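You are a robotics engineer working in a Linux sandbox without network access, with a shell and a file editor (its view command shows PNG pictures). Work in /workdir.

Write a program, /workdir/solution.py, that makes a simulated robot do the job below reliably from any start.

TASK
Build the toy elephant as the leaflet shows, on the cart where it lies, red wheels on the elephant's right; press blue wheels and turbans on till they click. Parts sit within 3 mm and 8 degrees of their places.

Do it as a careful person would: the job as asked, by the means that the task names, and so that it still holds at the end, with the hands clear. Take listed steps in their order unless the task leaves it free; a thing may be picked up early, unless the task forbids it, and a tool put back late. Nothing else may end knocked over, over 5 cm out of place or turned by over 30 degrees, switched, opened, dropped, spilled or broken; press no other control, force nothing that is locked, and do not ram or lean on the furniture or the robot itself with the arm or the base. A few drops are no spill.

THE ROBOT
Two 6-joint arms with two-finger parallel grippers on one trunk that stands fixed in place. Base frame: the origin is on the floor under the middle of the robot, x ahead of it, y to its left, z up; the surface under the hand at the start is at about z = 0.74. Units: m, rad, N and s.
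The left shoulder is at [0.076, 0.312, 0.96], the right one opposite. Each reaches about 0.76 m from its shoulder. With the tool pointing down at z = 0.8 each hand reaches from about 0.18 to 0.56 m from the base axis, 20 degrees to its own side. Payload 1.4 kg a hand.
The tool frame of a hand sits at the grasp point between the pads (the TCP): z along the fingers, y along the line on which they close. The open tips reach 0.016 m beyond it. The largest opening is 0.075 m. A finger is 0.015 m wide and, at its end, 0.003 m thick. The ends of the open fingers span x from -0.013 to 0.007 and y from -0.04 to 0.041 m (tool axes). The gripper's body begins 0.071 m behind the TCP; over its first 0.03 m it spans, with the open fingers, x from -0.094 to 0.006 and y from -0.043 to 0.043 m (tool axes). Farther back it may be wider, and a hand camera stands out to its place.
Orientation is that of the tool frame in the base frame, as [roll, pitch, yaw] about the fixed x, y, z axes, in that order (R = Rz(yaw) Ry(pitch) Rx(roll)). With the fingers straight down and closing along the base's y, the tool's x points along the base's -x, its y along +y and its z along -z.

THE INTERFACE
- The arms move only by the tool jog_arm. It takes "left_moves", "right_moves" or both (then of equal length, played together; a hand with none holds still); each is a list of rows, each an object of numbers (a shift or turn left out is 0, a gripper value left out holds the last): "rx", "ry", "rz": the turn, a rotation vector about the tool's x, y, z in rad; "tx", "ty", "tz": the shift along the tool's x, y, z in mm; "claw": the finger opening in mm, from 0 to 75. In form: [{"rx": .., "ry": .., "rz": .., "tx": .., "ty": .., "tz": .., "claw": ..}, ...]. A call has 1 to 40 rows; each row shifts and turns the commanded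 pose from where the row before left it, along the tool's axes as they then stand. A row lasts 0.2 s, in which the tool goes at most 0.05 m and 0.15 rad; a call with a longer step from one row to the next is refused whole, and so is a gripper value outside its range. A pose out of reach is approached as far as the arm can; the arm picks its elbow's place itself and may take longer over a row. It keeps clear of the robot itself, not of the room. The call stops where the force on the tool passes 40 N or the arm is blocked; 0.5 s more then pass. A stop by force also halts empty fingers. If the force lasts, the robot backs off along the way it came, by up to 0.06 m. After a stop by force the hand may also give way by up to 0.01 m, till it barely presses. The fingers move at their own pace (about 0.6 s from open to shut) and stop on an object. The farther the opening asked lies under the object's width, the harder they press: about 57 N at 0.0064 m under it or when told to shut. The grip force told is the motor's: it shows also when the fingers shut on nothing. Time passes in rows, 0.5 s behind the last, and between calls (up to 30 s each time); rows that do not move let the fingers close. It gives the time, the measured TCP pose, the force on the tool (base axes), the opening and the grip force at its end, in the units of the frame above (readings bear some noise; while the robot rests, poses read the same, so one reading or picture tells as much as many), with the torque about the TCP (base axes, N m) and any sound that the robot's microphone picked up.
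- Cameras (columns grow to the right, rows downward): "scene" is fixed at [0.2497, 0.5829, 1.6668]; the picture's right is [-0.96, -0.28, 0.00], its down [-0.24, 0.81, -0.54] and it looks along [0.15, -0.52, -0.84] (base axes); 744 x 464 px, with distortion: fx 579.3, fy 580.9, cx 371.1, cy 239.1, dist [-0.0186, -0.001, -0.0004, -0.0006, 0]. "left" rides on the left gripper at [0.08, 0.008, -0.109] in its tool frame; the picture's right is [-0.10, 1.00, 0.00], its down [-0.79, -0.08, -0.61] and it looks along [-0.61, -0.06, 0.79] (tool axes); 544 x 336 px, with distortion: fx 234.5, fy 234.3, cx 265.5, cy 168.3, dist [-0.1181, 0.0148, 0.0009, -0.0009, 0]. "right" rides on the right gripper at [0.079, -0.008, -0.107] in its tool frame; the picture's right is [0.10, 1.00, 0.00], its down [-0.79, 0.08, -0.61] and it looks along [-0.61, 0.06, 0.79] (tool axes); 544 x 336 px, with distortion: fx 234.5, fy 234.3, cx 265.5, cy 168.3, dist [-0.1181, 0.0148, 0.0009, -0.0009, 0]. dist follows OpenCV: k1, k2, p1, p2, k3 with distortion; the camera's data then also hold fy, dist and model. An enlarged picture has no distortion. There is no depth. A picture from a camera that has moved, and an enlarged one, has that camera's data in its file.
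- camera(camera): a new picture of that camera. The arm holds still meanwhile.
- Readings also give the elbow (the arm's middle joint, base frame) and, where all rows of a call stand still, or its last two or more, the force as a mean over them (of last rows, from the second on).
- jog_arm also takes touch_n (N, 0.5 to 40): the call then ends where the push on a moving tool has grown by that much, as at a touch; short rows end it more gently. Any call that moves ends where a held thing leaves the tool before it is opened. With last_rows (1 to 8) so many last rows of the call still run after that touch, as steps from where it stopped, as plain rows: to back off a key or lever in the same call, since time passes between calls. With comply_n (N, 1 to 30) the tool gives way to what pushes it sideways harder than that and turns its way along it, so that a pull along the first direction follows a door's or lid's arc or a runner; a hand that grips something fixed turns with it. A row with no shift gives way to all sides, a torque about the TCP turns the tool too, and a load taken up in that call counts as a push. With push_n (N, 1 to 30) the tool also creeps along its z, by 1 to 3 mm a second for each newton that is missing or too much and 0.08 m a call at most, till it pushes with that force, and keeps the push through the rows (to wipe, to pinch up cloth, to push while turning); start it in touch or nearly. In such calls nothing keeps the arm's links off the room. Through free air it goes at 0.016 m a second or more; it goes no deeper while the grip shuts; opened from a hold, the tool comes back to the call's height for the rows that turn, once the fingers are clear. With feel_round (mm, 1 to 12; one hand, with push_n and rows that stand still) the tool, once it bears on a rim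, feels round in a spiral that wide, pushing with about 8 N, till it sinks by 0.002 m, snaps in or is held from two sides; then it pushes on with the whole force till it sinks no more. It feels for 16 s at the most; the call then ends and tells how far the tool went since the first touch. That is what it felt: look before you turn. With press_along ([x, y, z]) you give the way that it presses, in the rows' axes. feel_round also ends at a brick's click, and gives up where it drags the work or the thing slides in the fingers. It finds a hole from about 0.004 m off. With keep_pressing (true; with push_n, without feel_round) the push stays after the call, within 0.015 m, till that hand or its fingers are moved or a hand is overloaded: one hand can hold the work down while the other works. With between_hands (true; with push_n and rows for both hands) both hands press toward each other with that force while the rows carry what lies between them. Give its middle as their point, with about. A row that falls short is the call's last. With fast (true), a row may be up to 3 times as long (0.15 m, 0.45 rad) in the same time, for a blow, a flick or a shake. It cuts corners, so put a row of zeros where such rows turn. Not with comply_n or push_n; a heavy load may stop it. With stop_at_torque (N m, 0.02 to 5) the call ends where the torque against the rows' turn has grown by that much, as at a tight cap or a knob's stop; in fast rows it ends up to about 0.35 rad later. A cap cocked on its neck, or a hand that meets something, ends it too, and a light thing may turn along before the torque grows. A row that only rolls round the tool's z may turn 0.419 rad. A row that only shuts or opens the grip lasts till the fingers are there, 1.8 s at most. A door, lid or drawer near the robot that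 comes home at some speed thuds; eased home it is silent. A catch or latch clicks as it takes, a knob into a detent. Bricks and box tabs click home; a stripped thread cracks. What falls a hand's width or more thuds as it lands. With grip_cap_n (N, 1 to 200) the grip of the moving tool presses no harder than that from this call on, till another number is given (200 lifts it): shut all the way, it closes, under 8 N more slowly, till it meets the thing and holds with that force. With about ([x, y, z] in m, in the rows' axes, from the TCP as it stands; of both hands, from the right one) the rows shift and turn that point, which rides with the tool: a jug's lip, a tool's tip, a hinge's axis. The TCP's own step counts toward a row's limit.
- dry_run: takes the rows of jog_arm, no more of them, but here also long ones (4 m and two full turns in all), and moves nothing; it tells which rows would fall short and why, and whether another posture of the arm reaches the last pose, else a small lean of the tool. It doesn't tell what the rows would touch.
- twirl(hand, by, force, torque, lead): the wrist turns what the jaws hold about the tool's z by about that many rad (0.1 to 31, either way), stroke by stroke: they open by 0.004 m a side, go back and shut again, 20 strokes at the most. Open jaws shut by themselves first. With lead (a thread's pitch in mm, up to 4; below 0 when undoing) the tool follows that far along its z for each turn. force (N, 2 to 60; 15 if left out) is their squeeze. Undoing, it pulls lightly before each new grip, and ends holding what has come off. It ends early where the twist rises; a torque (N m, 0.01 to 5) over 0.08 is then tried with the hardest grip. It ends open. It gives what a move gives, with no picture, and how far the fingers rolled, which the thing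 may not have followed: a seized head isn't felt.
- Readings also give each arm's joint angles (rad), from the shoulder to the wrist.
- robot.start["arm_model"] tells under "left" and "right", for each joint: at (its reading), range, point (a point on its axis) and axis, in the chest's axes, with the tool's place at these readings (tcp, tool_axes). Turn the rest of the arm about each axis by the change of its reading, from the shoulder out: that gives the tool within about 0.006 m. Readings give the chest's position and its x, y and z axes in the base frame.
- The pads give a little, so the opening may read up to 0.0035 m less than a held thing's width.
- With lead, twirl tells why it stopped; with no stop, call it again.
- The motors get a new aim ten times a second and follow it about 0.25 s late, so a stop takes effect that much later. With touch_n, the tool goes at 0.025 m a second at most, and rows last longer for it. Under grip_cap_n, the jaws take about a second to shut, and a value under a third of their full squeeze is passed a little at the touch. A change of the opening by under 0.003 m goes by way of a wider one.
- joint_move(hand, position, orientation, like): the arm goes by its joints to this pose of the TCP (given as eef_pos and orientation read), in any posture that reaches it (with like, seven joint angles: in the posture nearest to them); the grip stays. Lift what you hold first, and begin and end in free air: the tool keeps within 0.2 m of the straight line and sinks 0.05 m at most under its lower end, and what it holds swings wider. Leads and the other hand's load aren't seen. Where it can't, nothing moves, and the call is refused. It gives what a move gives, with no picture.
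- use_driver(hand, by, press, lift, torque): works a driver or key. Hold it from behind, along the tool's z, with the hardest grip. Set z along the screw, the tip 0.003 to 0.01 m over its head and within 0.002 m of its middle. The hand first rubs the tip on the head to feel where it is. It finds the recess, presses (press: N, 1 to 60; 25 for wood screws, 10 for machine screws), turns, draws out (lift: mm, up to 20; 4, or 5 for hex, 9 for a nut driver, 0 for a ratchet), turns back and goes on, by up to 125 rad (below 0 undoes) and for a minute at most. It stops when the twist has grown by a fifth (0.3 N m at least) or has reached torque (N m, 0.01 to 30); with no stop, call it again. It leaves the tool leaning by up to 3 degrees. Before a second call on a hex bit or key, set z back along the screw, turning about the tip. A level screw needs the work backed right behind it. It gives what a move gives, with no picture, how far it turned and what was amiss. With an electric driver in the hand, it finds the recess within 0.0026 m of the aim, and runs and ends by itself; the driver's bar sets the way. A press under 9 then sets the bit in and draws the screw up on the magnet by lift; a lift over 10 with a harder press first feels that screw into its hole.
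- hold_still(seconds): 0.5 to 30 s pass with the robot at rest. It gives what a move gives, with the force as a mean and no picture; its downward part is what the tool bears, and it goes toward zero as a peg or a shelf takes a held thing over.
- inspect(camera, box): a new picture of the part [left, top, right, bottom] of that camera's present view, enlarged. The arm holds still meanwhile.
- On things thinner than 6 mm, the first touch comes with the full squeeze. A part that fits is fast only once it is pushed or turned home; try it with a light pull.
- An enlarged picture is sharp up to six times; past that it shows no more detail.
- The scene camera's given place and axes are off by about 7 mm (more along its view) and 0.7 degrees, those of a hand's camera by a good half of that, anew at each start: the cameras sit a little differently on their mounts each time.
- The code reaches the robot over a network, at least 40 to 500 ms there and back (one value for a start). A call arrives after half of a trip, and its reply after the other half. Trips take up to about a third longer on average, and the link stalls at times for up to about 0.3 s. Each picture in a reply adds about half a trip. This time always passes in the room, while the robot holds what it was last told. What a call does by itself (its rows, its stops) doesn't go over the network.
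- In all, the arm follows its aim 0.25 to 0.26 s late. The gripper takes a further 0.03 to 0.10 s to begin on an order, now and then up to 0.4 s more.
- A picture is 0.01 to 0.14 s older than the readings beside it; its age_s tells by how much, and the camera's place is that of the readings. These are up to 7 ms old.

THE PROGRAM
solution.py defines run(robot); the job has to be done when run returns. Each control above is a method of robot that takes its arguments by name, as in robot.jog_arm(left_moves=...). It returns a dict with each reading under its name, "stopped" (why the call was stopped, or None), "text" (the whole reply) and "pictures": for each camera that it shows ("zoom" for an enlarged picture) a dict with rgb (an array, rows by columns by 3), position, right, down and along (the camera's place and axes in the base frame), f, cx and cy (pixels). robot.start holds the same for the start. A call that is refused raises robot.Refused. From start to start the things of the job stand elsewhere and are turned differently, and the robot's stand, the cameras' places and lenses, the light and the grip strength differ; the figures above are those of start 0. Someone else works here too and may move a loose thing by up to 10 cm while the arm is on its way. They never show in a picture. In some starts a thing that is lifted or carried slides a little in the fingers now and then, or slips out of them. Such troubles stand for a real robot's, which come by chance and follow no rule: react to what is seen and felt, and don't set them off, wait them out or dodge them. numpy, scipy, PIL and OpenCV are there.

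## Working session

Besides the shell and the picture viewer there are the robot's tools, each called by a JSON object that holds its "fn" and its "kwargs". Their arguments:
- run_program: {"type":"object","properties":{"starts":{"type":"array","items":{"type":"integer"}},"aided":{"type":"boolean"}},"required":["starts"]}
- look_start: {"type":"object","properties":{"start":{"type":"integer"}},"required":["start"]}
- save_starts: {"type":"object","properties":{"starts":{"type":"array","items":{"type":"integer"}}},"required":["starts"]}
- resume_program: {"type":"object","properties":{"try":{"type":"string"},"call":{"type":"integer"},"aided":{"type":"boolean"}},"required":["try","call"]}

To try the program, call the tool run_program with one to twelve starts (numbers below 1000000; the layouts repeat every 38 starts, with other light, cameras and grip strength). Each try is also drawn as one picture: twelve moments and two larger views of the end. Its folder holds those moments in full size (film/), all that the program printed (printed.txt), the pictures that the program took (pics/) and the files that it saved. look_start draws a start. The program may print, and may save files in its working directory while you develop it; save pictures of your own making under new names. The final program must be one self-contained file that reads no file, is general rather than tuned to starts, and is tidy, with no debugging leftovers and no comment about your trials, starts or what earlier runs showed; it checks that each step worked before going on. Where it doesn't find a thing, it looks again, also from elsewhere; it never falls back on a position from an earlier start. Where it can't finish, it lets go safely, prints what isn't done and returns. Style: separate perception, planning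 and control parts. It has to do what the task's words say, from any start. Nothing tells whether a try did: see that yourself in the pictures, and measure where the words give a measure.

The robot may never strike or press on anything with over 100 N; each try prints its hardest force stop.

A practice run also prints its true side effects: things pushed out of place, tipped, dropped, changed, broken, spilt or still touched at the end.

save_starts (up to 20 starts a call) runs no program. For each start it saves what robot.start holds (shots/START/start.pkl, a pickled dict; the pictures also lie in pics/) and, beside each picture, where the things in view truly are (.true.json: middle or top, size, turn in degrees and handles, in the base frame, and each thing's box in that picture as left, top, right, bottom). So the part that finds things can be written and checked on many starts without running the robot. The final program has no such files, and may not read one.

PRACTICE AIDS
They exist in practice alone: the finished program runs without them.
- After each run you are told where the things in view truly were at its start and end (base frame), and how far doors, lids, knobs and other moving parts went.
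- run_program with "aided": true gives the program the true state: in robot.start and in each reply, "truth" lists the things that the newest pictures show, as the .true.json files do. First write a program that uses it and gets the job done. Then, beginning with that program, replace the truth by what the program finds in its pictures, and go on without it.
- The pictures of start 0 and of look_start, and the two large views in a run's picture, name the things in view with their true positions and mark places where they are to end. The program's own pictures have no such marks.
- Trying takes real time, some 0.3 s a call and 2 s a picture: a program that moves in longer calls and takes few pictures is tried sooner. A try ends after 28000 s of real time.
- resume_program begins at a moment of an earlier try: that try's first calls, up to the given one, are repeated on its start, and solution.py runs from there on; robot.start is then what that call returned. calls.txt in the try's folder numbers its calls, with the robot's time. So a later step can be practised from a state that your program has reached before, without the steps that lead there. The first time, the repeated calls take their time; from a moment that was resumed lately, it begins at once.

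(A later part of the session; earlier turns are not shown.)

```bash
cd /workdir && cat src/a_*.py src/b_*.py src/c_*.py
```

```text
"""Builds the toy elephant on its cart with two arms.

Perception lays the edges of the kit's known shapes on the pictures and keeps one belief about the cameras, the
arms' errors and the parts. Planning picks grips, regrasps and paths that are in reach and clear. Control moves
the soft arms by that belief, and the builder checks each step of the leaflet before it takes the next.
"""
from collections import Counter
from contextlib import suppress
from functools import cache, cached_property
from itertools import product

import cv2
import numpy as np
from scipy.sparse.csgraph import dijkstra
from scipy.spatial import ConvexHull, cKDTree
from scipy.spatial.transform import Rotation

# ======================================================================
# Geometry and kinematics (lengths in mm, angles in rad)
# ======================================================================

X, Y, Z = np.eye(3)
DEG = np.pi / 180
TABLE = 740.0
HANDS = ("left", "right")
SIDE = {"left": 1.0, "right": -1.0}


def unit(v):
    v = np.asarray(v, float)
    return v / np.maximum(np.linalg.norm(v, axis=-1, keepdims=True), 1e-12)


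def norm(v):
    return float(np.linalg.norm(v))


def wrap(angle):
    return (angle + np.pi) % (2 * np.pi) - np.pi


def rot(vector):
    return cv2.Rodrigues(np.asarray(vector, float))[0]


def rotvec(R):
    return Rotation.from_matrix(R).as_rotvec()


def pose(p=(0, 0, 0), R=None):
    T = np.eye(4)
    T[:3, 3] = p
    if R is not None:
        T[:3, :3] = R
    return T


def turn(vector, about=(0, 0, 0)):
    R = rot(vector)
    return pose(about - R @ np.asarray(about, float), R)


def inv(T):
    return pose(-T[:3, :3].T @ T[:3, 3], T[:3, :3].T)


def apply(T, points):
    return np.asarray(points, float) @ T[:3, :3].T + T[:3, 3]


def shifted(T, shift):
    return pose(shift) @ T


def nudged(T, step):
    """T moved by step[:3] and turned by step[3:] about its own origin, in the parent's axes."""
    return pose(T[:3, 3] + step[:3], rot(step[3:]) @ T[:3, :3])


def gap(A, B):
    """The step that nudges B onto A."""
    return np.r_[A[:3, 3] - B[:3, 3], rotvec(A[:3, :3] @ B[:3, :3].T)]


def tool_axes(along, camera_side):
    """Tool orientation with the fingers pointing `along` and the camera toward `camera_side`."""
    z = unit(along)
    x = unit(camera_side - z * (z @ camera_side))
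    return np.column_stack([x, np.cross(z, x), z])


def pointing(along):
    """Some orientation whose z axis lies along this direction."""
    return tool_axes(along, X if abs(unit(along)[0]) < 0.9 else Z)


def rz(a):
    c, s = np.cos(a), np.sin(a)
    return np.array([[c, -s, 0], [s, c, 0], [0, 0, 1.0]])


def ry(a):
    c, s = np.cos(a), np.sin(a)
    return np.array([[c, 0, s], [0, 1.0, 0], [-s, 0, c]])


def rx(a):
    c, s = np.cos(a), np.sin(a)
    return np.array([[1.0, 0, 0], [0, c, -s], [0, s, c]])


class Kinematics:
    """Closed-form kinematics of one arm; six joint angles, as read without the idle third one."""

    LOW = np.array([-2.583, -1.535, 0.5, -1.535, 0.035, -2.059])
    HIGH = np.array([3.019, 2.059, 3.054, 1.535, 3.106, 2.059])
    UPPER, FORE, FORE_BEND = 264.0, np.hypot(245, 60), np.arctan2(60, 245)
    WRIST, REACH, OFFSET = 74.0, 166.3, 44.0
    FLANGE = np.array([[0, 0, 1.0], [0, 1, 0], [-1, 0, 0]])

    def __init__(self, hand):
        self.side = SIDE[hand]
        self.base = np.array([60.0, 300 * self.side, 960])

    def chain(self, q):
        """Tool pose, a point on each joint's axis, and the axes."""
        s = self.side
        R1 = rz(-s * q[0])
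        shoulder = self.base + 20 * R1[:, 0]
        elbow = shoulder + self.UPPER * (R1 @ ry(q[1]))[:, 2]
        pitch = q[1] + q[2] - np.pi / 2
        fore = elbow + self.FORE * (R1 @ ry(pitch - self.FORE_BEND))[:, 0]
        R4 = R1 @ ry(pitch + q[3])
        wrist = fore + self.WRIST * R4[:, 0]
        R = R4 @ rz(s * (q[4] - np.pi / 2)) @ rx(-s * q[5]) @ self.FLANGE
        T = pose(wrist + self.REACH * R[:, 2] + self.OFFSET * R[:, 0], R)
        points = np.array([self.base, shoulder, elbow, fore, wrist, wrist])
        axes = np.array([-s * Z, R1[:, 1], R1[:, 1], R1[:, 1], s * R4[:, 2], -s * R[:, 2]])
        return T, points, axes

    def forward(self, q):
        return self.chain(q)[0]

    def jacobian(self, q):
        T, points, axes = self.chain(q)
        return np.vstack([np.cross(axes, T[:3, 3] - points).T, axes.T])

    def gravity(self, q):
        """The torque (N m) that the arm's own weight puts on each joint."""
        T, points, axes = self.chain(q)
        centres = np.array([points[1:3].mean(0), points[2:4].mean(0), *(points[4] + np.outer((0, 35, 85), T[:3, 2]))])
        weights = np.outer((1.47, 0.98, 0.47, 0.4, 0.5), -9.81e-3 * Z)
        return np.array([axes[j] @ np.cross(centres - points[j], weights)[max(j - 1, 0):].sum(0) for j in range(6)])

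    def inverse(self, T):
        """Joint angles for one tool pose or many; the arm comes out straight where a pose is too far."""
        s = self.side
        w = T[..., :3, 3] - self.REACH * T[..., :3, 2] - self.OFFSET * T[..., :3, 0] - self.base
        yaw = np.arctan2(w[..., 1], w[..., 0])
        cos, sin = np.cos(yaw)[..., None], np.sin(yaw)[..., None]
        ahead, aside = cos * T[..., 0, :3] + sin * T[..., 1, :3], cos * T[..., 1, :3] - sin * T[..., 0, :3]
        pitch = np.arctan2(-T[..., 2, 2], ahead[..., 2])
        swing = np.arcsin(np.clip(aside[..., 2], -1, 1))
        roll = np.arctan2(aside[..., 0], aside[..., 1])
        r = np.hypot(w[..., 0], w[..., 1]) - 20 - self.WRIST * np.cos(pitch)
        h = w[..., 2] + self.WRIST * np.sin(pitch)
        bend = np.arccos(np.clip((r * r + h * h - self.UPPER ** 2 - self.FORE ** 2) / (2 * self.UPPER * self.FORE), -1, 1))
        shoulder = np.arctan2(r, h) - np.arctan2(self.FORE * np.sin(bend), self.UPPER + self.FORE * np.cos(bend))
        elbow = bend + self.FORE_BEND
        wrist = wrap(pitch - shoulder - elbow + np.pi / 2)
        return np.stack([-s * yaw, shoulder, elbow, wrist, np.pi / 2 + s * swing, -s * roll], -1)

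    def margin(self, q):
        """How far the joints stay inside their ranges; below 0 the pose is out of reach."""
        return np.minimum(q - self.LOW, self.HIGH - q).min(-1)

    def limited(self, q, margin):
        return np.clip(q, self.LOW + margin, self.HIGH - margin)

    def sweep(self, q, other):
        """About how far the fastest point of the hand travels between two sets of joint angles."""
        motion = self.jacobian((q + other) / 2) @ (other - q)
        return norm(motion[:3]) + 140 * norm(motion[3:])


# ======================================================================
# Solids: ray casting, edges and surface points
# ======================================================================

PAINTS = {
    "table": (110, 105, 96), "pine": (250, 220, 175), "beech": (250, 220, 160), "brown": (160, 115, 70),
    "red": (215, 35, 30), "blue": (35, 80, 175), "yellow": (240, 195, 35), "orange": (240, 110, 35),
    "pink": (240, 135, 170), "green": (30, 115, 55), "grey": (170, 180, 190), "white": (240, 232, 215),
    "black": (48, 48, 50),
}
PAINT = {name: i for i, name in enumerate(PAINTS)}
COLOURS = np.array(list(PAINTS.values()), float)
CREASE = np.cos(32 * DEG)


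def evenly(first, last, step):
    return np.linspace(first, last, int(np.ceil(abs(last - first) / step)) + 1)


def spread(A, B, step):
    """Evenly spaced points on the segments from A to B, with their directions."""
    length = np.linalg.norm(B - A, axis=1)
    ends = np.cumsum(length)
    if not len(ends) or ends[-1] < 1e-6:
        return np.zeros((0, 3)), np.zeros((0, 3))
    count = int(ends[-1] / step) + 1
    at = (np.arange(count) + 0.487) * ends[-1] / count
    i = np.searchsorted(ends, at)
    way = (B - A)[i] / length[i, None]
    return B[i] - way * (ends[i] - at)[:, None], way


class Solid:
    """A body with its own axes T in a part's frame. hit(), edges() and surface() work in its own axes."""

    def bound(self, points, T):
        self.T = np.eye(4) if T is None else T
        self.corners = apply(self.T, points)
        self.centre = (self.corners.min(0) + self.corners.max(0)) / 2
        self.radius = np.linalg.norm(self.corners - self.centre, axis=1).max() + 0.3


class Prism(Solid):
    """Outlines in the xy plane (the first is the rim, the others holes), drawn out from z0 to z1."""

    def __init__(self, loops, z0, z1, paint, T=None):
        loops = [np.asarray(loop, float) for loop in loops]
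        self.A = np.vstack(loops)
        self.E = np.vstack([np.roll(loop, -1, 0) - loop for loop in loops])
        self.before = np.vstack([loop - np.roll(loop, 1, 0) for loop in loops])
        self.sharp = (unit(self.E) * unit(self.before)).sum(1) < CREASE
        self.walls = unit(np.c_[self.E[:, 1], -self.E[:, 0], np.zeros(len(self.E))])
        self.z0, self.z1, self.paint = min(z0, z1), max(z0, z1), PAINT[paint]
        self.low, self.high = (np.c_[self.A, np.full(len(self.A), z)] for z in (self.z0, self.z1))
        self.bound(np.vstack([self.low, self.high]), T)

    def hit(self, eye, rays):
        E, w = self.E, self.A - eye[:2]
        scale = 1 / (rays[:, :2] @ np.array([E[:, 1], -E[:, 0]]) + 1e-15)
        t = (w[:, 0] * E[:, 1] - w[:, 1] * E[:, 0]) * scale
        s = (rays[:, :2] @ np.array([-w[:, 1], w[:, 0]])) * scale
        crosses = (s >= 0) & (s < 1)
        caps = (np.array([self.z0, self.z1]) - eye[2]) / (rays[:, 2:] + 1e-15)
        first, last = np.maximum(caps.min(1), 0)[:, None], caps.max(1)[:, None]
        crosses &= t > first
        on_cap = (crosses.sum(1) % 2 == 1) & (first[:, 0] > 0)
        t = np.where(crosses & (t < last), t, np.inf)
        wall = t.argmin(1)
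        depth = np.where(on_cap, first[:, 0], t[np.arange(len(t)), wall])
        return depth, np.where(on_cap[:, None], Z, self.walls[wall]), np.full(len(t), self.paint)

    def edges(self, eye, step):
        w = self.A - eye[:2]
        facing = [w[:, 0] * e[:, 1] > w[:, 1] * e[:, 0] for e in (self.E, self.before)]
        upright = self.sharp | (facing[0] != facing[1])
        E = np.c_[self.E, np.zeros(len(w))]
        return spread(np.vstack([self.low, self.high, self.low[upright]]),
                      np.vstack([self.low + E, self.high + E, self.high[upright]]), step)

    def surface(self, step):
        rim = np.vstack([self.low, spread(self.low, self.low + np.c_[self.E, np.zeros(len(self.E))], step)[0]])
        walls = [rim + height * Z for height in evenly(0, self.z1 - self.z0, step)]
        cap = np.array(list(product(*(evenly(a.min(), a.max(), step) for a in self.A.T), [self.z1])))
        eye = np.array([0.01, 0.02, 1e5])
        cap = cap[np.isfinite(self.hit(eye, unit(cap - eye))[0])]
        return np.vstack([*walls, cap])


class Lathe(Solid):
    """A profile of (radius, z[, paint from here on]) turned about z."""

    def __init__(self, profile, T=None):
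        self.r, self.z = (np.array([p[i] for p in profile], float) for i in (0, 1))
        paints = []
        for i, p in enumerate(profile[:-1]):
            paints.append(PAINT[p[2]] if len(p) > 2 else paints[-1])
            if abs(self.z[i + 1] - self.z[i]) < 0.045:
                self.z[i + 1] = self.z[i] + 0.008
        self.paints = np.array(paints)
        dr, dz = np.diff(self.r), np.diff(self.z)
        self.slope = dr / dz
        self.normals = unit(np.c_[dz, -dr])
        bent = (self.normals[1:] * self.normals[:-1]).sum(1) < CREASE
        self.sharp = np.r_[True, bent | (np.diff(self.paints) != 0), True]
        ring = circle(0, 0, 1, 16)
        self.bound(np.vstack([np.c_[r * ring, np.full(16, z)] for r, z in zip(self.r, self.z)]), T)

    def hit(self, eye, rays):
        near = -(rays @ eye)
        start = eye + rays * near[:, None]
        radius = self.r[:-1] + self.slope * (start[:, 2:] - self.z[:-1])
        rate = self.slope * rays[:, 2:]
        a = 1 - rays[:, 2:] ** 2 - rate ** 2 + 1e-15
        b = (start[:, :2] * rays[:, :2]).sum(1)[:, None] - rate * radius
        root = b * b - a * ((start[:, :2] ** 2).sum(1)[:, None] - radius ** 2)
        real, root = root > 0, np.sqrt(np.abs(root))
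        best = np.full(a.shape, np.inf)
        for t in ((-b - root) / a, (-b + root) / a):
            z = start[:, 2:] + t * rays[:, 2:]
            best = np.where(real & ((z - self.z[:-1]) * (z - self.z[1:]) <= 0) & (t < best), t, best)
        band = best.argmin(1)
        t = best[np.arange(len(best)), band]
        out = unit(start[:, :2] + np.minimum(t, 1e4)[:, None] * rays[:, :2])
        return t + near, np.c_[out * self.normals[band, :1], self.normals[band, 1]], self.paints[band]

    def edges(self, eye, step):
        counts = (2 * np.pi * self.r / step).astype(int)
        i = np.repeat(np.arange(len(counts)), counts)
        angle = 2 * np.pi * (np.arange(len(i)) + 0.3) / counts[i]
        c, s = np.cos(angle), np.sin(angle)
        toward = np.c_[c * eye[0] + s * eye[1] - self.r[i], eye[2] - self.z[i]]
        facing = [(toward * self.normals[np.clip(j, 0, len(self.normals) - 1)]).sum(1) > 0 for j in (i - 1, i)]
        keep = self.sharp[i] | (facing[0] != facing[1])
        rings = np.c_[self.r[i] * c, self.r[i] * s, self.z[i]][keep], np.c_[-s, c, 0 * c][keep]
        grazing = (self.r[:-1] + self.slope * (eye[2] - self.z[:-1])) / (np.hypot(*eye[:2]) + 1e-9)
        j = np.flatnonzero(np.abs(grazing) < 1)
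        angle = np.arctan2(eye[1], eye[0]) + np.r_[np.arccos(grazing[j]), -np.arccos(grazing[j])]
        A, B = (np.c_[self.r[k] * np.cos(angle), self.r[k] * np.sin(angle), self.z[k]]
                for k in (np.r_[j, j], np.r_[j, j] + 1))
        sides = spread(A, B, step)
        return np.vstack([rings[0], sides[0]]), np.vstack([rings[1], sides[1]])

    def surface(self, step):
        line = np.c_[self.r, 0 * self.r, self.z]
        line = np.vstack([line[self.sharp], spread(line[:-1], line[1:], step)[0]])
        rings = [(circle(0, 0, r, int(6 * r / step) + 3), z) for r, _, z in line]
        return np.vstack([np.c_[ring, np.full(len(ring), z)] for ring, z in rings])


class Hull(Solid):
    """The convex hull of some points; plans keep `padding` more room around it."""

    def __init__(self, points, paint="black", padding=0):
        points = np.asarray(points, float)
        hull = ConvexHull(points)
        faces = hull.equations
        self.planes = faces[np.unique(faces.round(4), axis=0, return_index=True)[1]]
        seams = [(f, g, *np.delete(hull.simplices[f], k)) for f, row in enumerate(hull.neighbors)
                 for k, g in enumerate(row) if f < g and faces[f, :3] @ faces[g, :3] < 0.99999]
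        f, g, a, b = np.array(seams).T
        self.beside, self.A, self.B = (faces[f], faces[g]), points[a], points[b]
        self.paint, self.padding = PAINT[paint], padding
        self.bound(points[hull.vertices], None)

    def hit(self, eye, rays):
        rate = rays @ self.planes[:, :3].T + 1e-15
        t = -(self.planes @ np.r_[eye, 1]) / rate
< truncated lines 353-356 >
...p.full(len(t), self.paint)

    def edges(self, eye, step):
        rim = (self.beside[0] @ np.r_[eye, 1] > 0) != (self.beside[1] @ np.r_[eye, 1] > 0)
        return spread(self.A[rim], self.B[rim], step)

    def surface(self, step):
        return np.vstack([self.corners, spread(self.A, self.B, step)[0]])

    @cached_property
    def samples(self):
        return self.surface(25)

    def distance(self, points):
        """A lower bound of each point's distance; below 0 inside."""
        return (points @ self.planes[:, :3].T + self.planes[:, 3]).max(1)


def circle(x, y, r, sides=24):
    a = 2 * np.pi * (np.arange(sides) + 0.5) / sides
    return np.c_[x + r * np.cos(a), y + r * np.sin(a)]


def oblong(x, y, length, width):
    return np.array([[-1, -1], [1, -1], [1, 1], [-1, 1]]) * [length / 2, width / 2] + [x, y]


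def block(x, y, length, width, z0, z1, paint, holes=()):
    return Prism([oblong(x, y, length, width), *holes], z0, z1, paint)


def cutout(loops, y0, y1, paint):
    """Outlines in the xz plane, drawn out along y."""
    return Prism(loops, -y0, -y1, paint, pose(R=rx(np.pi / 2)))


def box_corners(low, high):
    return np.array(list(product(*zip(low, high))), float)


def rod(start, end, radius, paint="black", padding=4):
    ring = np.c_[circle(0, 0, radius, 8), np.zeros(8)] @ pointing(np.subtract(end, start)).T
    return Hull(np.vstack([ring + start, ring + end]), paint, padding)


def surface_points(shape, step):
    return np.vstack([apply(solid.T, solid.surface(step)) for solid in shape])


# ======================================================================
# The kit: shapes of the parts and of the holders screwed to the table
# ======================================================================

def holder_shapes():
    """The cradle and the three racks, measured from the middle of the cradle's foot."""
    cradle = [block(0, 0, 134.1, 59.4, 0, 39, "brown")]
    for side in (-1, 1):
        cradle += [block(0, 34.2 * side, 59.6, 11.5, 0, 48.4, "brown"),
                   block(0, 49.8 * side, 59.6, 20, 0, 5.3, "brown")]
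    axle_rack = [block(-75, 200.1, 139.8, 111.8, 0, 11.5, "brown",
                       [oblong(x, 238, 42.6, 15.1) for x in (-115, -35)])]
    for x in (-115, -35):
        fork = [(-11.9, 12), (11.9, 12), (11.9, 29.8), (5.8, 29.8), (5.8, 22), (-5.8, 22), (-5.8, 29.8), (-11.9, 29.8)]
        axle_rack.append(cutout([np.add(fork, (x, 0))], 178.1, 188, "brown"))
    wheel_rack = [block(-75.1, -150, 139.8, 39.8, 0, 11.5, "brown",
                        [oblong(x, -150, 42.6, 15.1) for x in (-115, -35)])]
    ear_rack = [block(100.1, -215.2, 35.8, 149.8, 0, 15.4, "brown",
                      [oblong(100, -187, 8.4, 80), circle(100, -270.4, 5.1)])]
    return cradle, axle_rack, wheel_rack, ear_rack


def cart_shape():
    holes = [oblong(33.2 * end, 0, 27.8, 29.7) for end in (-1, 1)]
    holes += [circle(113.1 * end, 0, 10.2) for end in (-1, 1)]
    shape = [block(0, 0, 256, 59.8, 39, 47.4, "pine"), block(0, 0, 256, 59.8, 47.4, 53.1, "pine", holes)]
    for x in (-80.1, 80.1):
        shape.append(cutout([oblong(x, 30.2, 25.5, 22), circle(x, 27.8, 6.6, 16)], -29.9, 29.9, "pine"))
        shape.append(cutout([circle(x, 27.8, 6.8, 16)], -28.8, 28.8, "pine"))
        shape.append(cutout([circle(x, 27.8, 5.7, 16)], -28.9, 28.9, "black"))
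    return shape


def wheel_shape(paint, hub):
    face = [(11.9, 6.5, "yellow"), (16, 6.5, paint), (22.1, 6.5), (23.7, 4.9)]
    back = [(23.7, 4.9), (22.1, 6.5), (16, 6.5, "yellow"), (11.9, 6.5, paint), (hub, 6.5), (hub, -6.5)]
    return Lathe([(hub, -6.5, paint)] + [(r, -z, *rest) for r, z, *rest in face] + back)


def axle_shape():
    return [wheel_shape("red", 5.2),
            Lathe([(0, -6.5, "beech"), (5.2, -6.5), (5.2, 68.7), (3.5, 70.7), (3.5, 81), (2.6, 82.5), (0, 82.5)])]


def figure_shape(paint, peg):
    body = [(0, 0, paint), (8, 0), (8.8, 1), (8.8, 14.6, "yellow"), (8.8, 17.8, paint), (8.8, 20.8),
            (7.4, 25.5), (5.1, 28.5)]
    head = [(7.9 * np.cos(a), 35.7 + 7.9 * np.sin(a), "beech") for a in np.arange(-54, 91, 18) * DEG]
    if peg:
        head = head[:-2] + [(3.2, 43.3), (3.2, 46.5), (2.3, 47.4), (0, 47.4)]
    return [Lathe(body + head)]


def turban_shape():
    return [Lathe([(0, 5, "orange"), (3.2, 5), (3.2, 0), (8.6, 0), (10.4, 2.5), (10.4, 4.8, "white"),
                   (10.4, 7.4, "orange"), (10.4, 10.4), (8, 13.5), (4, 15.6), (0, 16)])]


def parasol_shape():
    return [Lathe([(0, 0, "beech"), (3, 0), (4, 1), (4, 70)]),
            Lathe([(0, 70, "yellow"), (27.9, 70), (27.9, 74.1, "orange"), (19.8, 82.1), (17, 83.5),
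                   (7, 88), (7, 100), (4.5, 102.7), (0, 102.7)])]


def elephant_shape():
    """Its origin lies on the ground between the feet; the trunk points along +x."""
    side = [(-45.7, 0), (-20.4, 0), (-20.4, 24), (-17.1, 29.5), (-12, 31.4), (12, 31.4), (17.1, 29.5), (20.4, 24), (20.4, 0),
            (45.7, 0), (45.7, 43), (49, 45.9), (64, 47.9), (70, 52.7), (72.5, 50), (72.2, 30), (74.6, 24),
            (81, 18.5), (87, 18), (94.2, 24), (95.5, 28), (90.5, 29.2), (86.5, 27.2), (84.3, 31),
            (84, 38), (93.3, 77), (91, 83), (84.4, 94), (81, 98.9), (74, 101.5), (54.1, 101.5),
            (54.1, 77.3), (46.1, 77.3), (46.1, 101.5), (38.3, 99.6), (32.4, 87.4), (-37, 87.4), (-42.5, 85.5),
            (-49.9, 74), (-53.7, 67), (-45.7, 34)]
    peg = np.vstack([np.c_[oblong(-4, 0, width, width), np.full(4, z)]
                     for width, z in ((9.1, 87), (9.1, 100.4), (6.8, 101.9))])
    tusk = [(62.3, 62.1), (66.2, 54.6), (80, 51.7), (89.8, 57.5), (77.9, 57.6)]
    return [cutout([side], -13.9, 13.9, "grey"), Hull(peg, "beech"), cutout([tusk], -14.1, 14.1, "white"),
            cutout([circle(74.1, 81.8, 4.3, 12)], -14.1, 14.1, "white"),
            cutout([circle(74.1, 81.8, 2.1, 12)], -14.2, 14.2, "black")]


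def ears_shape():
    half = [(14.9, 26.4), (14.9, 8.8), (21, 0), (31, 0), (38.5, 7), (42.3, 17), (45, 30), (46, 40),
            (42.9, 47.5), (36, 51.6), (29, 54.1), (21, 51.9), (10, 49.2), (4, 49.5)]
    return [cutout([half + [(-x, z) for x, z in half[::-1]]], -3.4, 3.4, "pink")]


def saddle_shape():
    half = [(14.7, 34.4), (14.7, 0), (19.5, 0), (19.5, 34.4)]
    walls = [Prism([np.multiply(half, (side, 1))], -26.9, 26.9, "red", pose(R=np.column_stack([Y, Z, X])))
             for side in (-1, 1)]
    return [block(0, 0, 53.8, 39, 34.4, 39.2, "red", [oblong(0, 0, 9.8, 9.8)])] + walls


def seat_shape():
    holes = [circle(-22.5, 0, 9.4), circle(22.5, 0, 9.4), circle(0, 0, 4.3, 16)]
    return [block(0, 0, 69.6, 33.7, 0, 8, "yellow", [oblong(0, 0, 10.4, 10.4)]),
            block(0, 0, 69.6, 33.7, 8, 9.7, "yellow"), block(0, 0, 69.6, 33.7, 9.7, 21.4, "yellow", holes)]


def finger_shape(side):
    """One finger in the tool's axes, its pad on the plane y = 0: the tip, the root and the slide."""
    tip = [(5, 0, 16), (5.8, 1.9, 16), (-6.3, 0, 16), (-6.3, 1.9, 16), (6.5, 0, 14), (6.4, 2.5, 14)]
    neck = [(6, 0.7, -10), (6.5, 6.4, -10), (-28.5, 0.5, -10), (-29, 6.5, -10)]
    root = [(6.5, 3.6, -50), (7.4, 21.7, -50), (-69, 3.8, -50), (-69, 23.6, -50)]
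    slide = box_corners((-94, 2, -67), (5, 23, -50))
    return [Hull(np.multiply(points, (1, side, 1)), padding=padding)
            for points, padding in ((tip + neck, 0), (neck + root, 0), (slide, 3))]


def hand_shape(side):
    """The palm, the motors behind it and the camera on its rod, in the tool's axes."""
    camera = apply(pose((80, 8 * side, -109), ry(-37.5 * DEG)), box_corners((-16, -16, -27), (16, 16, -1)))
    return [*PALM, rod((-44, 0, -90), (-44, 0, -198), 33), Hull(camera, padding=4), rod((-30, 0, -110), (88, 8 * side, -122), 9)]


PALM = [Hull(box_corners((-94, -43, -92), (6, 43, -64)), padding=3)]
HAND_EXTREMES = np.array([(5.5, 0, 16), (-6.3, 0, 16), (105, 0, -118), (93, 0, -100),
                          *product((-94, 5), (-25, 25), [-50]), *product((-94, 5), (-43, 43), [-64]), (-44, 0, -200)])
FINGERS = {side: finger_shape(side) for side in (-1, 1)}
LINKS = [[rod(first * Z, (length + 30) * Z, 41, paint)] for first, length, paint in
         ((60, Kinematics.UPPER, "white"), (-30, Kinematics.FORE, "white"), (-30, Kinematics.WRIST, "black"))]
TRUNK = [Hull(box_corners((-90, -450, 790), (168, 450, 858))), rod((-40, 0, 850), (-40, 0, 1600), 55),
         *(rod((60, 300 * side, 850), (60, 300 * side, 1005), 74) for side in (-1, 1))]
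LEAFLET = Hull([(x, y, z) for x, z in ((258, 0), (386, 270), (450, 0)) for y in (-205, 225)], "white")
NEIGHBOURS = [Hull(box_corners(*box)) for box in (
    ((-115, -470, 0), (-55, -408, 22)), ((-190, -800, 0), (300, -445, 66)), ((-190, 445, 0), (300, 800, 50)))]
WORK_AREA = np.array([(-240, -440), (340, 430)])
SPARE_AREA = np.array([(-212, -400), (252, 432)])


class Kind:
    """What is known of one sort of part.

    turns: how many turns about its z leave it looking the same (ROUND for a turned part).
    rests: the directions that point down when it lies on the table, the usual one first.
    pinches: (point, closing axis, width, cost) for each way that the fingers may close on it.
    """

    def __init__(self, name, shape, paints, turns, rests, pinches):
        self.name, self.shape, self.pinches = name, shape, pinches
        self.paints = [PAINT[paint] for paint in paints.split()]
        self.round = turns == ROUND
        self.symmetries = np.array([pose(R=rz(2 * np.pi * i / turns)) for i in range(turns)])
        self.points = surface_points(shape, 3)
        self.hulls = [Hull(solid.corners) for solid in shape]
        self.centre = (self.points.min(0) + self.points.max(0)) / 2
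        if self.round:
            self.centre[:2] = 0
        self.radius = np.linalg.norm(self.points - self.centre, axis=1).max()
        self.rests = [self.resting(unit(down)) for down in rests]

    def nearest(self, T, other):
        """Of the poses that look the same as T, the one nearest to another."""
        R = T[:3, :3].T @ other[:3, :3]
        angle, period = np.arctan2(R[1, 0] - R[0, 1], R[0, 0] + R[1, 1]), 2 * np.pi / len(self.symmetries)
        return T @ pose(R=rz(angle if self.round else period * np.round(angle / period)))

    def rest_like(self, T):
        """The way of resting that is nearest to this pose."""
        return max(self.rests, key=lambda rest: ((T @ self.symmetries)[:, 2, :3] @ rest[0][2, :3]).max())

    def resting(self, down):
        """Its pose on the table with its centre over the origin, and the angle after which that pose repeats."""
        R = np.eye(3) if down[2] < -0.999 else pointing(-down).T
        period = 2 * np.pi / (len(self.symmetries) if abs(down[2]) > 0.999 else 1)
        return pose(np.r_[-(R @ self.centre)[:2], -(self.points @ R[2]).min()], R), period


ROUND = 24
FIGURE_PINCHES = [(18 * Z, X, 17.6, 0), (9 * Z, X, 17.6, 0.3)]
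CART = Kind("cart", cart_shape(), "pine", 2, [], [])
AXLE = Kind("axle", axle_shape(), "red", ROUND, [(0.966, 0, 0.26), -Z],
            [(16 * X, Z, 13, 0), (-3 * Z, X, 47.4, 2.5), (25 * Z, X, 10.4, 1)])
WHEEL = Kind("wheel", [wheel_shape("blue", 3.8)], "blue", ROUND, [-Z, X],
             [(z * Z, X, 47.4, cost) for z, cost in ((0, 0), (2.5, 0.1), (4.9, 0.3))])
ELEPHANT = Kind("elephant", elephant_shape(), "grey", 1, [-Z, Y, -Y],
                [((15, 0, 68), Y, 27.8, 0), ((-20, 0, 68), Y, 27.8, 1), ((65, 0, 78), Y, 27.8, 1),
                 ((-4, 0, 95), X, 9.1, 2), ((33, 0, 10), X, 25.3, 2)])
EARS = Kind("ears", ears_shape(), "pink", 2, [Y],
            [((0, 0, 40), Y, 6.8, 0), ((28, 0, 40), Y, 6.8, 0), ((36, 0, 34), Y, 6.8, 0.2),
             ((30, 0, 17), X, 27.5, 1), ((28, 0, 27), Z, 54, 1)])
SADDLE = Kind("saddle", saddle_shape(), "red", 2, [-Z, Z, Y, X],
              [(30 * Z, Y, 39, 0), (36 * Z, X, 53.8, 0.8), (12 * Z, Y, 39, 1), ((0, 17, 20), X, 53.8, 1)])
SEAT = Kind("seat", seat_shape(), "yellow", 2, [-Z, Z, Y, X],
            [(13 * Z, Y, 33.7, 0), ((20, 0, 13), Y, 33.7, 0.8), (11 * Z, Z, 21.4, 1), (13 * Z, X, 69.6, 2)])
RIDER = Kind("rider", figure_shape("blue", True), "blue", ROUND, [-Z, X], FIGURE_PINCHES)
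GUARD = Kind("guard", figure_shape("green", False), "green", ROUND, [-Z, X], FIGURE_PINCHES)
TURBAN = Kind("turban", turban_shape(), "orange", ROUND, [-Z, X, Z], [(7 * Z, X, 20.8, 0), (8.5 * Z, X, 20.8, 0.4)])
PARASOL = Kind("parasol", parasol_shape(), "orange yellow", ROUND, [(0.777, 0, 0.629), (0.945, 0, -0.327)],
               [(26 * Z, X, 8, 0), (48 * Z, X, 8, 0), (72 * Z, X, 55.8, 0.5), (95 * Z, X, 14, 0.3)])
LOOSE_KINDS = (PARASOL, ELEPHANT, SADDLE, SEAT, RIDER, RIDER, GUARD, GUARD, TURBAN, TURBAN)

ACROSS = rx(np.pi / 2)
RACKED = [(AXLE, pose((x, 238, 27.6), ACROSS)) for x in (-115, -35)]
RACKED += [(WHEEL, pose((x, -150, 27.6), ACROSS)) for x in (-115, -35)]
RACKED += [(EARS, pose((100, -187, 4), rz(np.pi / 2)))]


class Site:
    """A place in the toy: a part of this kind belongs at the pose T on the part at the site `base`.

    It goes in along `way`, by `depth` from where its point `lead` could first touch (both in its own axes).
    `play` is how far (mm, degrees) it can shift there, and `clicks` says that it has to be pressed home.
    It is let go `short` of its place where a finger would be caught.
    """

    def __init__(self, name, kind, base, T, depth, play, way=-Z, lead=0, clicks=False, short=0):
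        self.name, self.kind, self.base, self.T, self.short = name, kind, base, T, short
        self.depth, self.play, self.way, self.lead, self.clicks = depth, play, way, lead * Z, clicks


def leaflet_steps():
    """The sites in the leaflet's order. The elephant faces the robot, which puts the red wheels on its right."""
    ends = (("front", -1), ("rear", 1))
    axles = [Site(f"{end} axle", AXLE, None, pose((80.1 * s, 37, 27.6), ACROSS), 75.5, ((0.6, 1, 0.6), 0.5), Z, 82.5,
                  short=13) for end, s in ends]
    wheels = [Site(f"{end} blue wheel", WHEEL, axle, pose(76.3 * Z), 12.7, (0.3, 1), lead=-6.5, clicks=True)
              for (end, _), axle in zip(ends, axles)]
    elephant = Site("elephant", ELEPHANT, None, pose(47.9 * Z, rz(np.pi)), 5.7, (0.7, 0.6))
    ears = Site("ears", EARS, elephant, pose((50.1, 0, 52.1), rz(np.pi / 2)), 49.5, (0.6, 1.5), lead=26.4)
    saddle = Site("saddle", SADDLE, elephant, pose((-4, 0, 54.4)), 34.5, (0.4, 1), lead=15)
    seat = Site("seat", SEAT, elephant, pose((-4, 0, 94.2)), 8.5, (0.4, 2))
    riders = [Site(f"{end} rider", RIDER, seat, pose((-22.5 * s, 0, 9.9)), 12, (0.4, 0.7)) for end, s in ends[::-1]]
    turbans = [Site(f"{end} turban", TURBAN, rider, pose(42 * Z), 6, (0.3, 2), clicks=True)
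               for (end, _), rider in zip(ends[::-1], riders)]
    parasol = Site("parasol", PARASOL, seat, pose(9.9 * Z), 12, (0.3, 2))
    guards = [Site(f"{end} guard", GUARD, None, pose((113.1 * s, 0, 47.8)), 5.8, (0.5, 0.7)) for end, s in ends[::-1]]
    return [*axles, *wheels, elephant, ears, saddle, seat, *riders, *turbans, parasol, *guards]


SITES = leaflet_steps()
```

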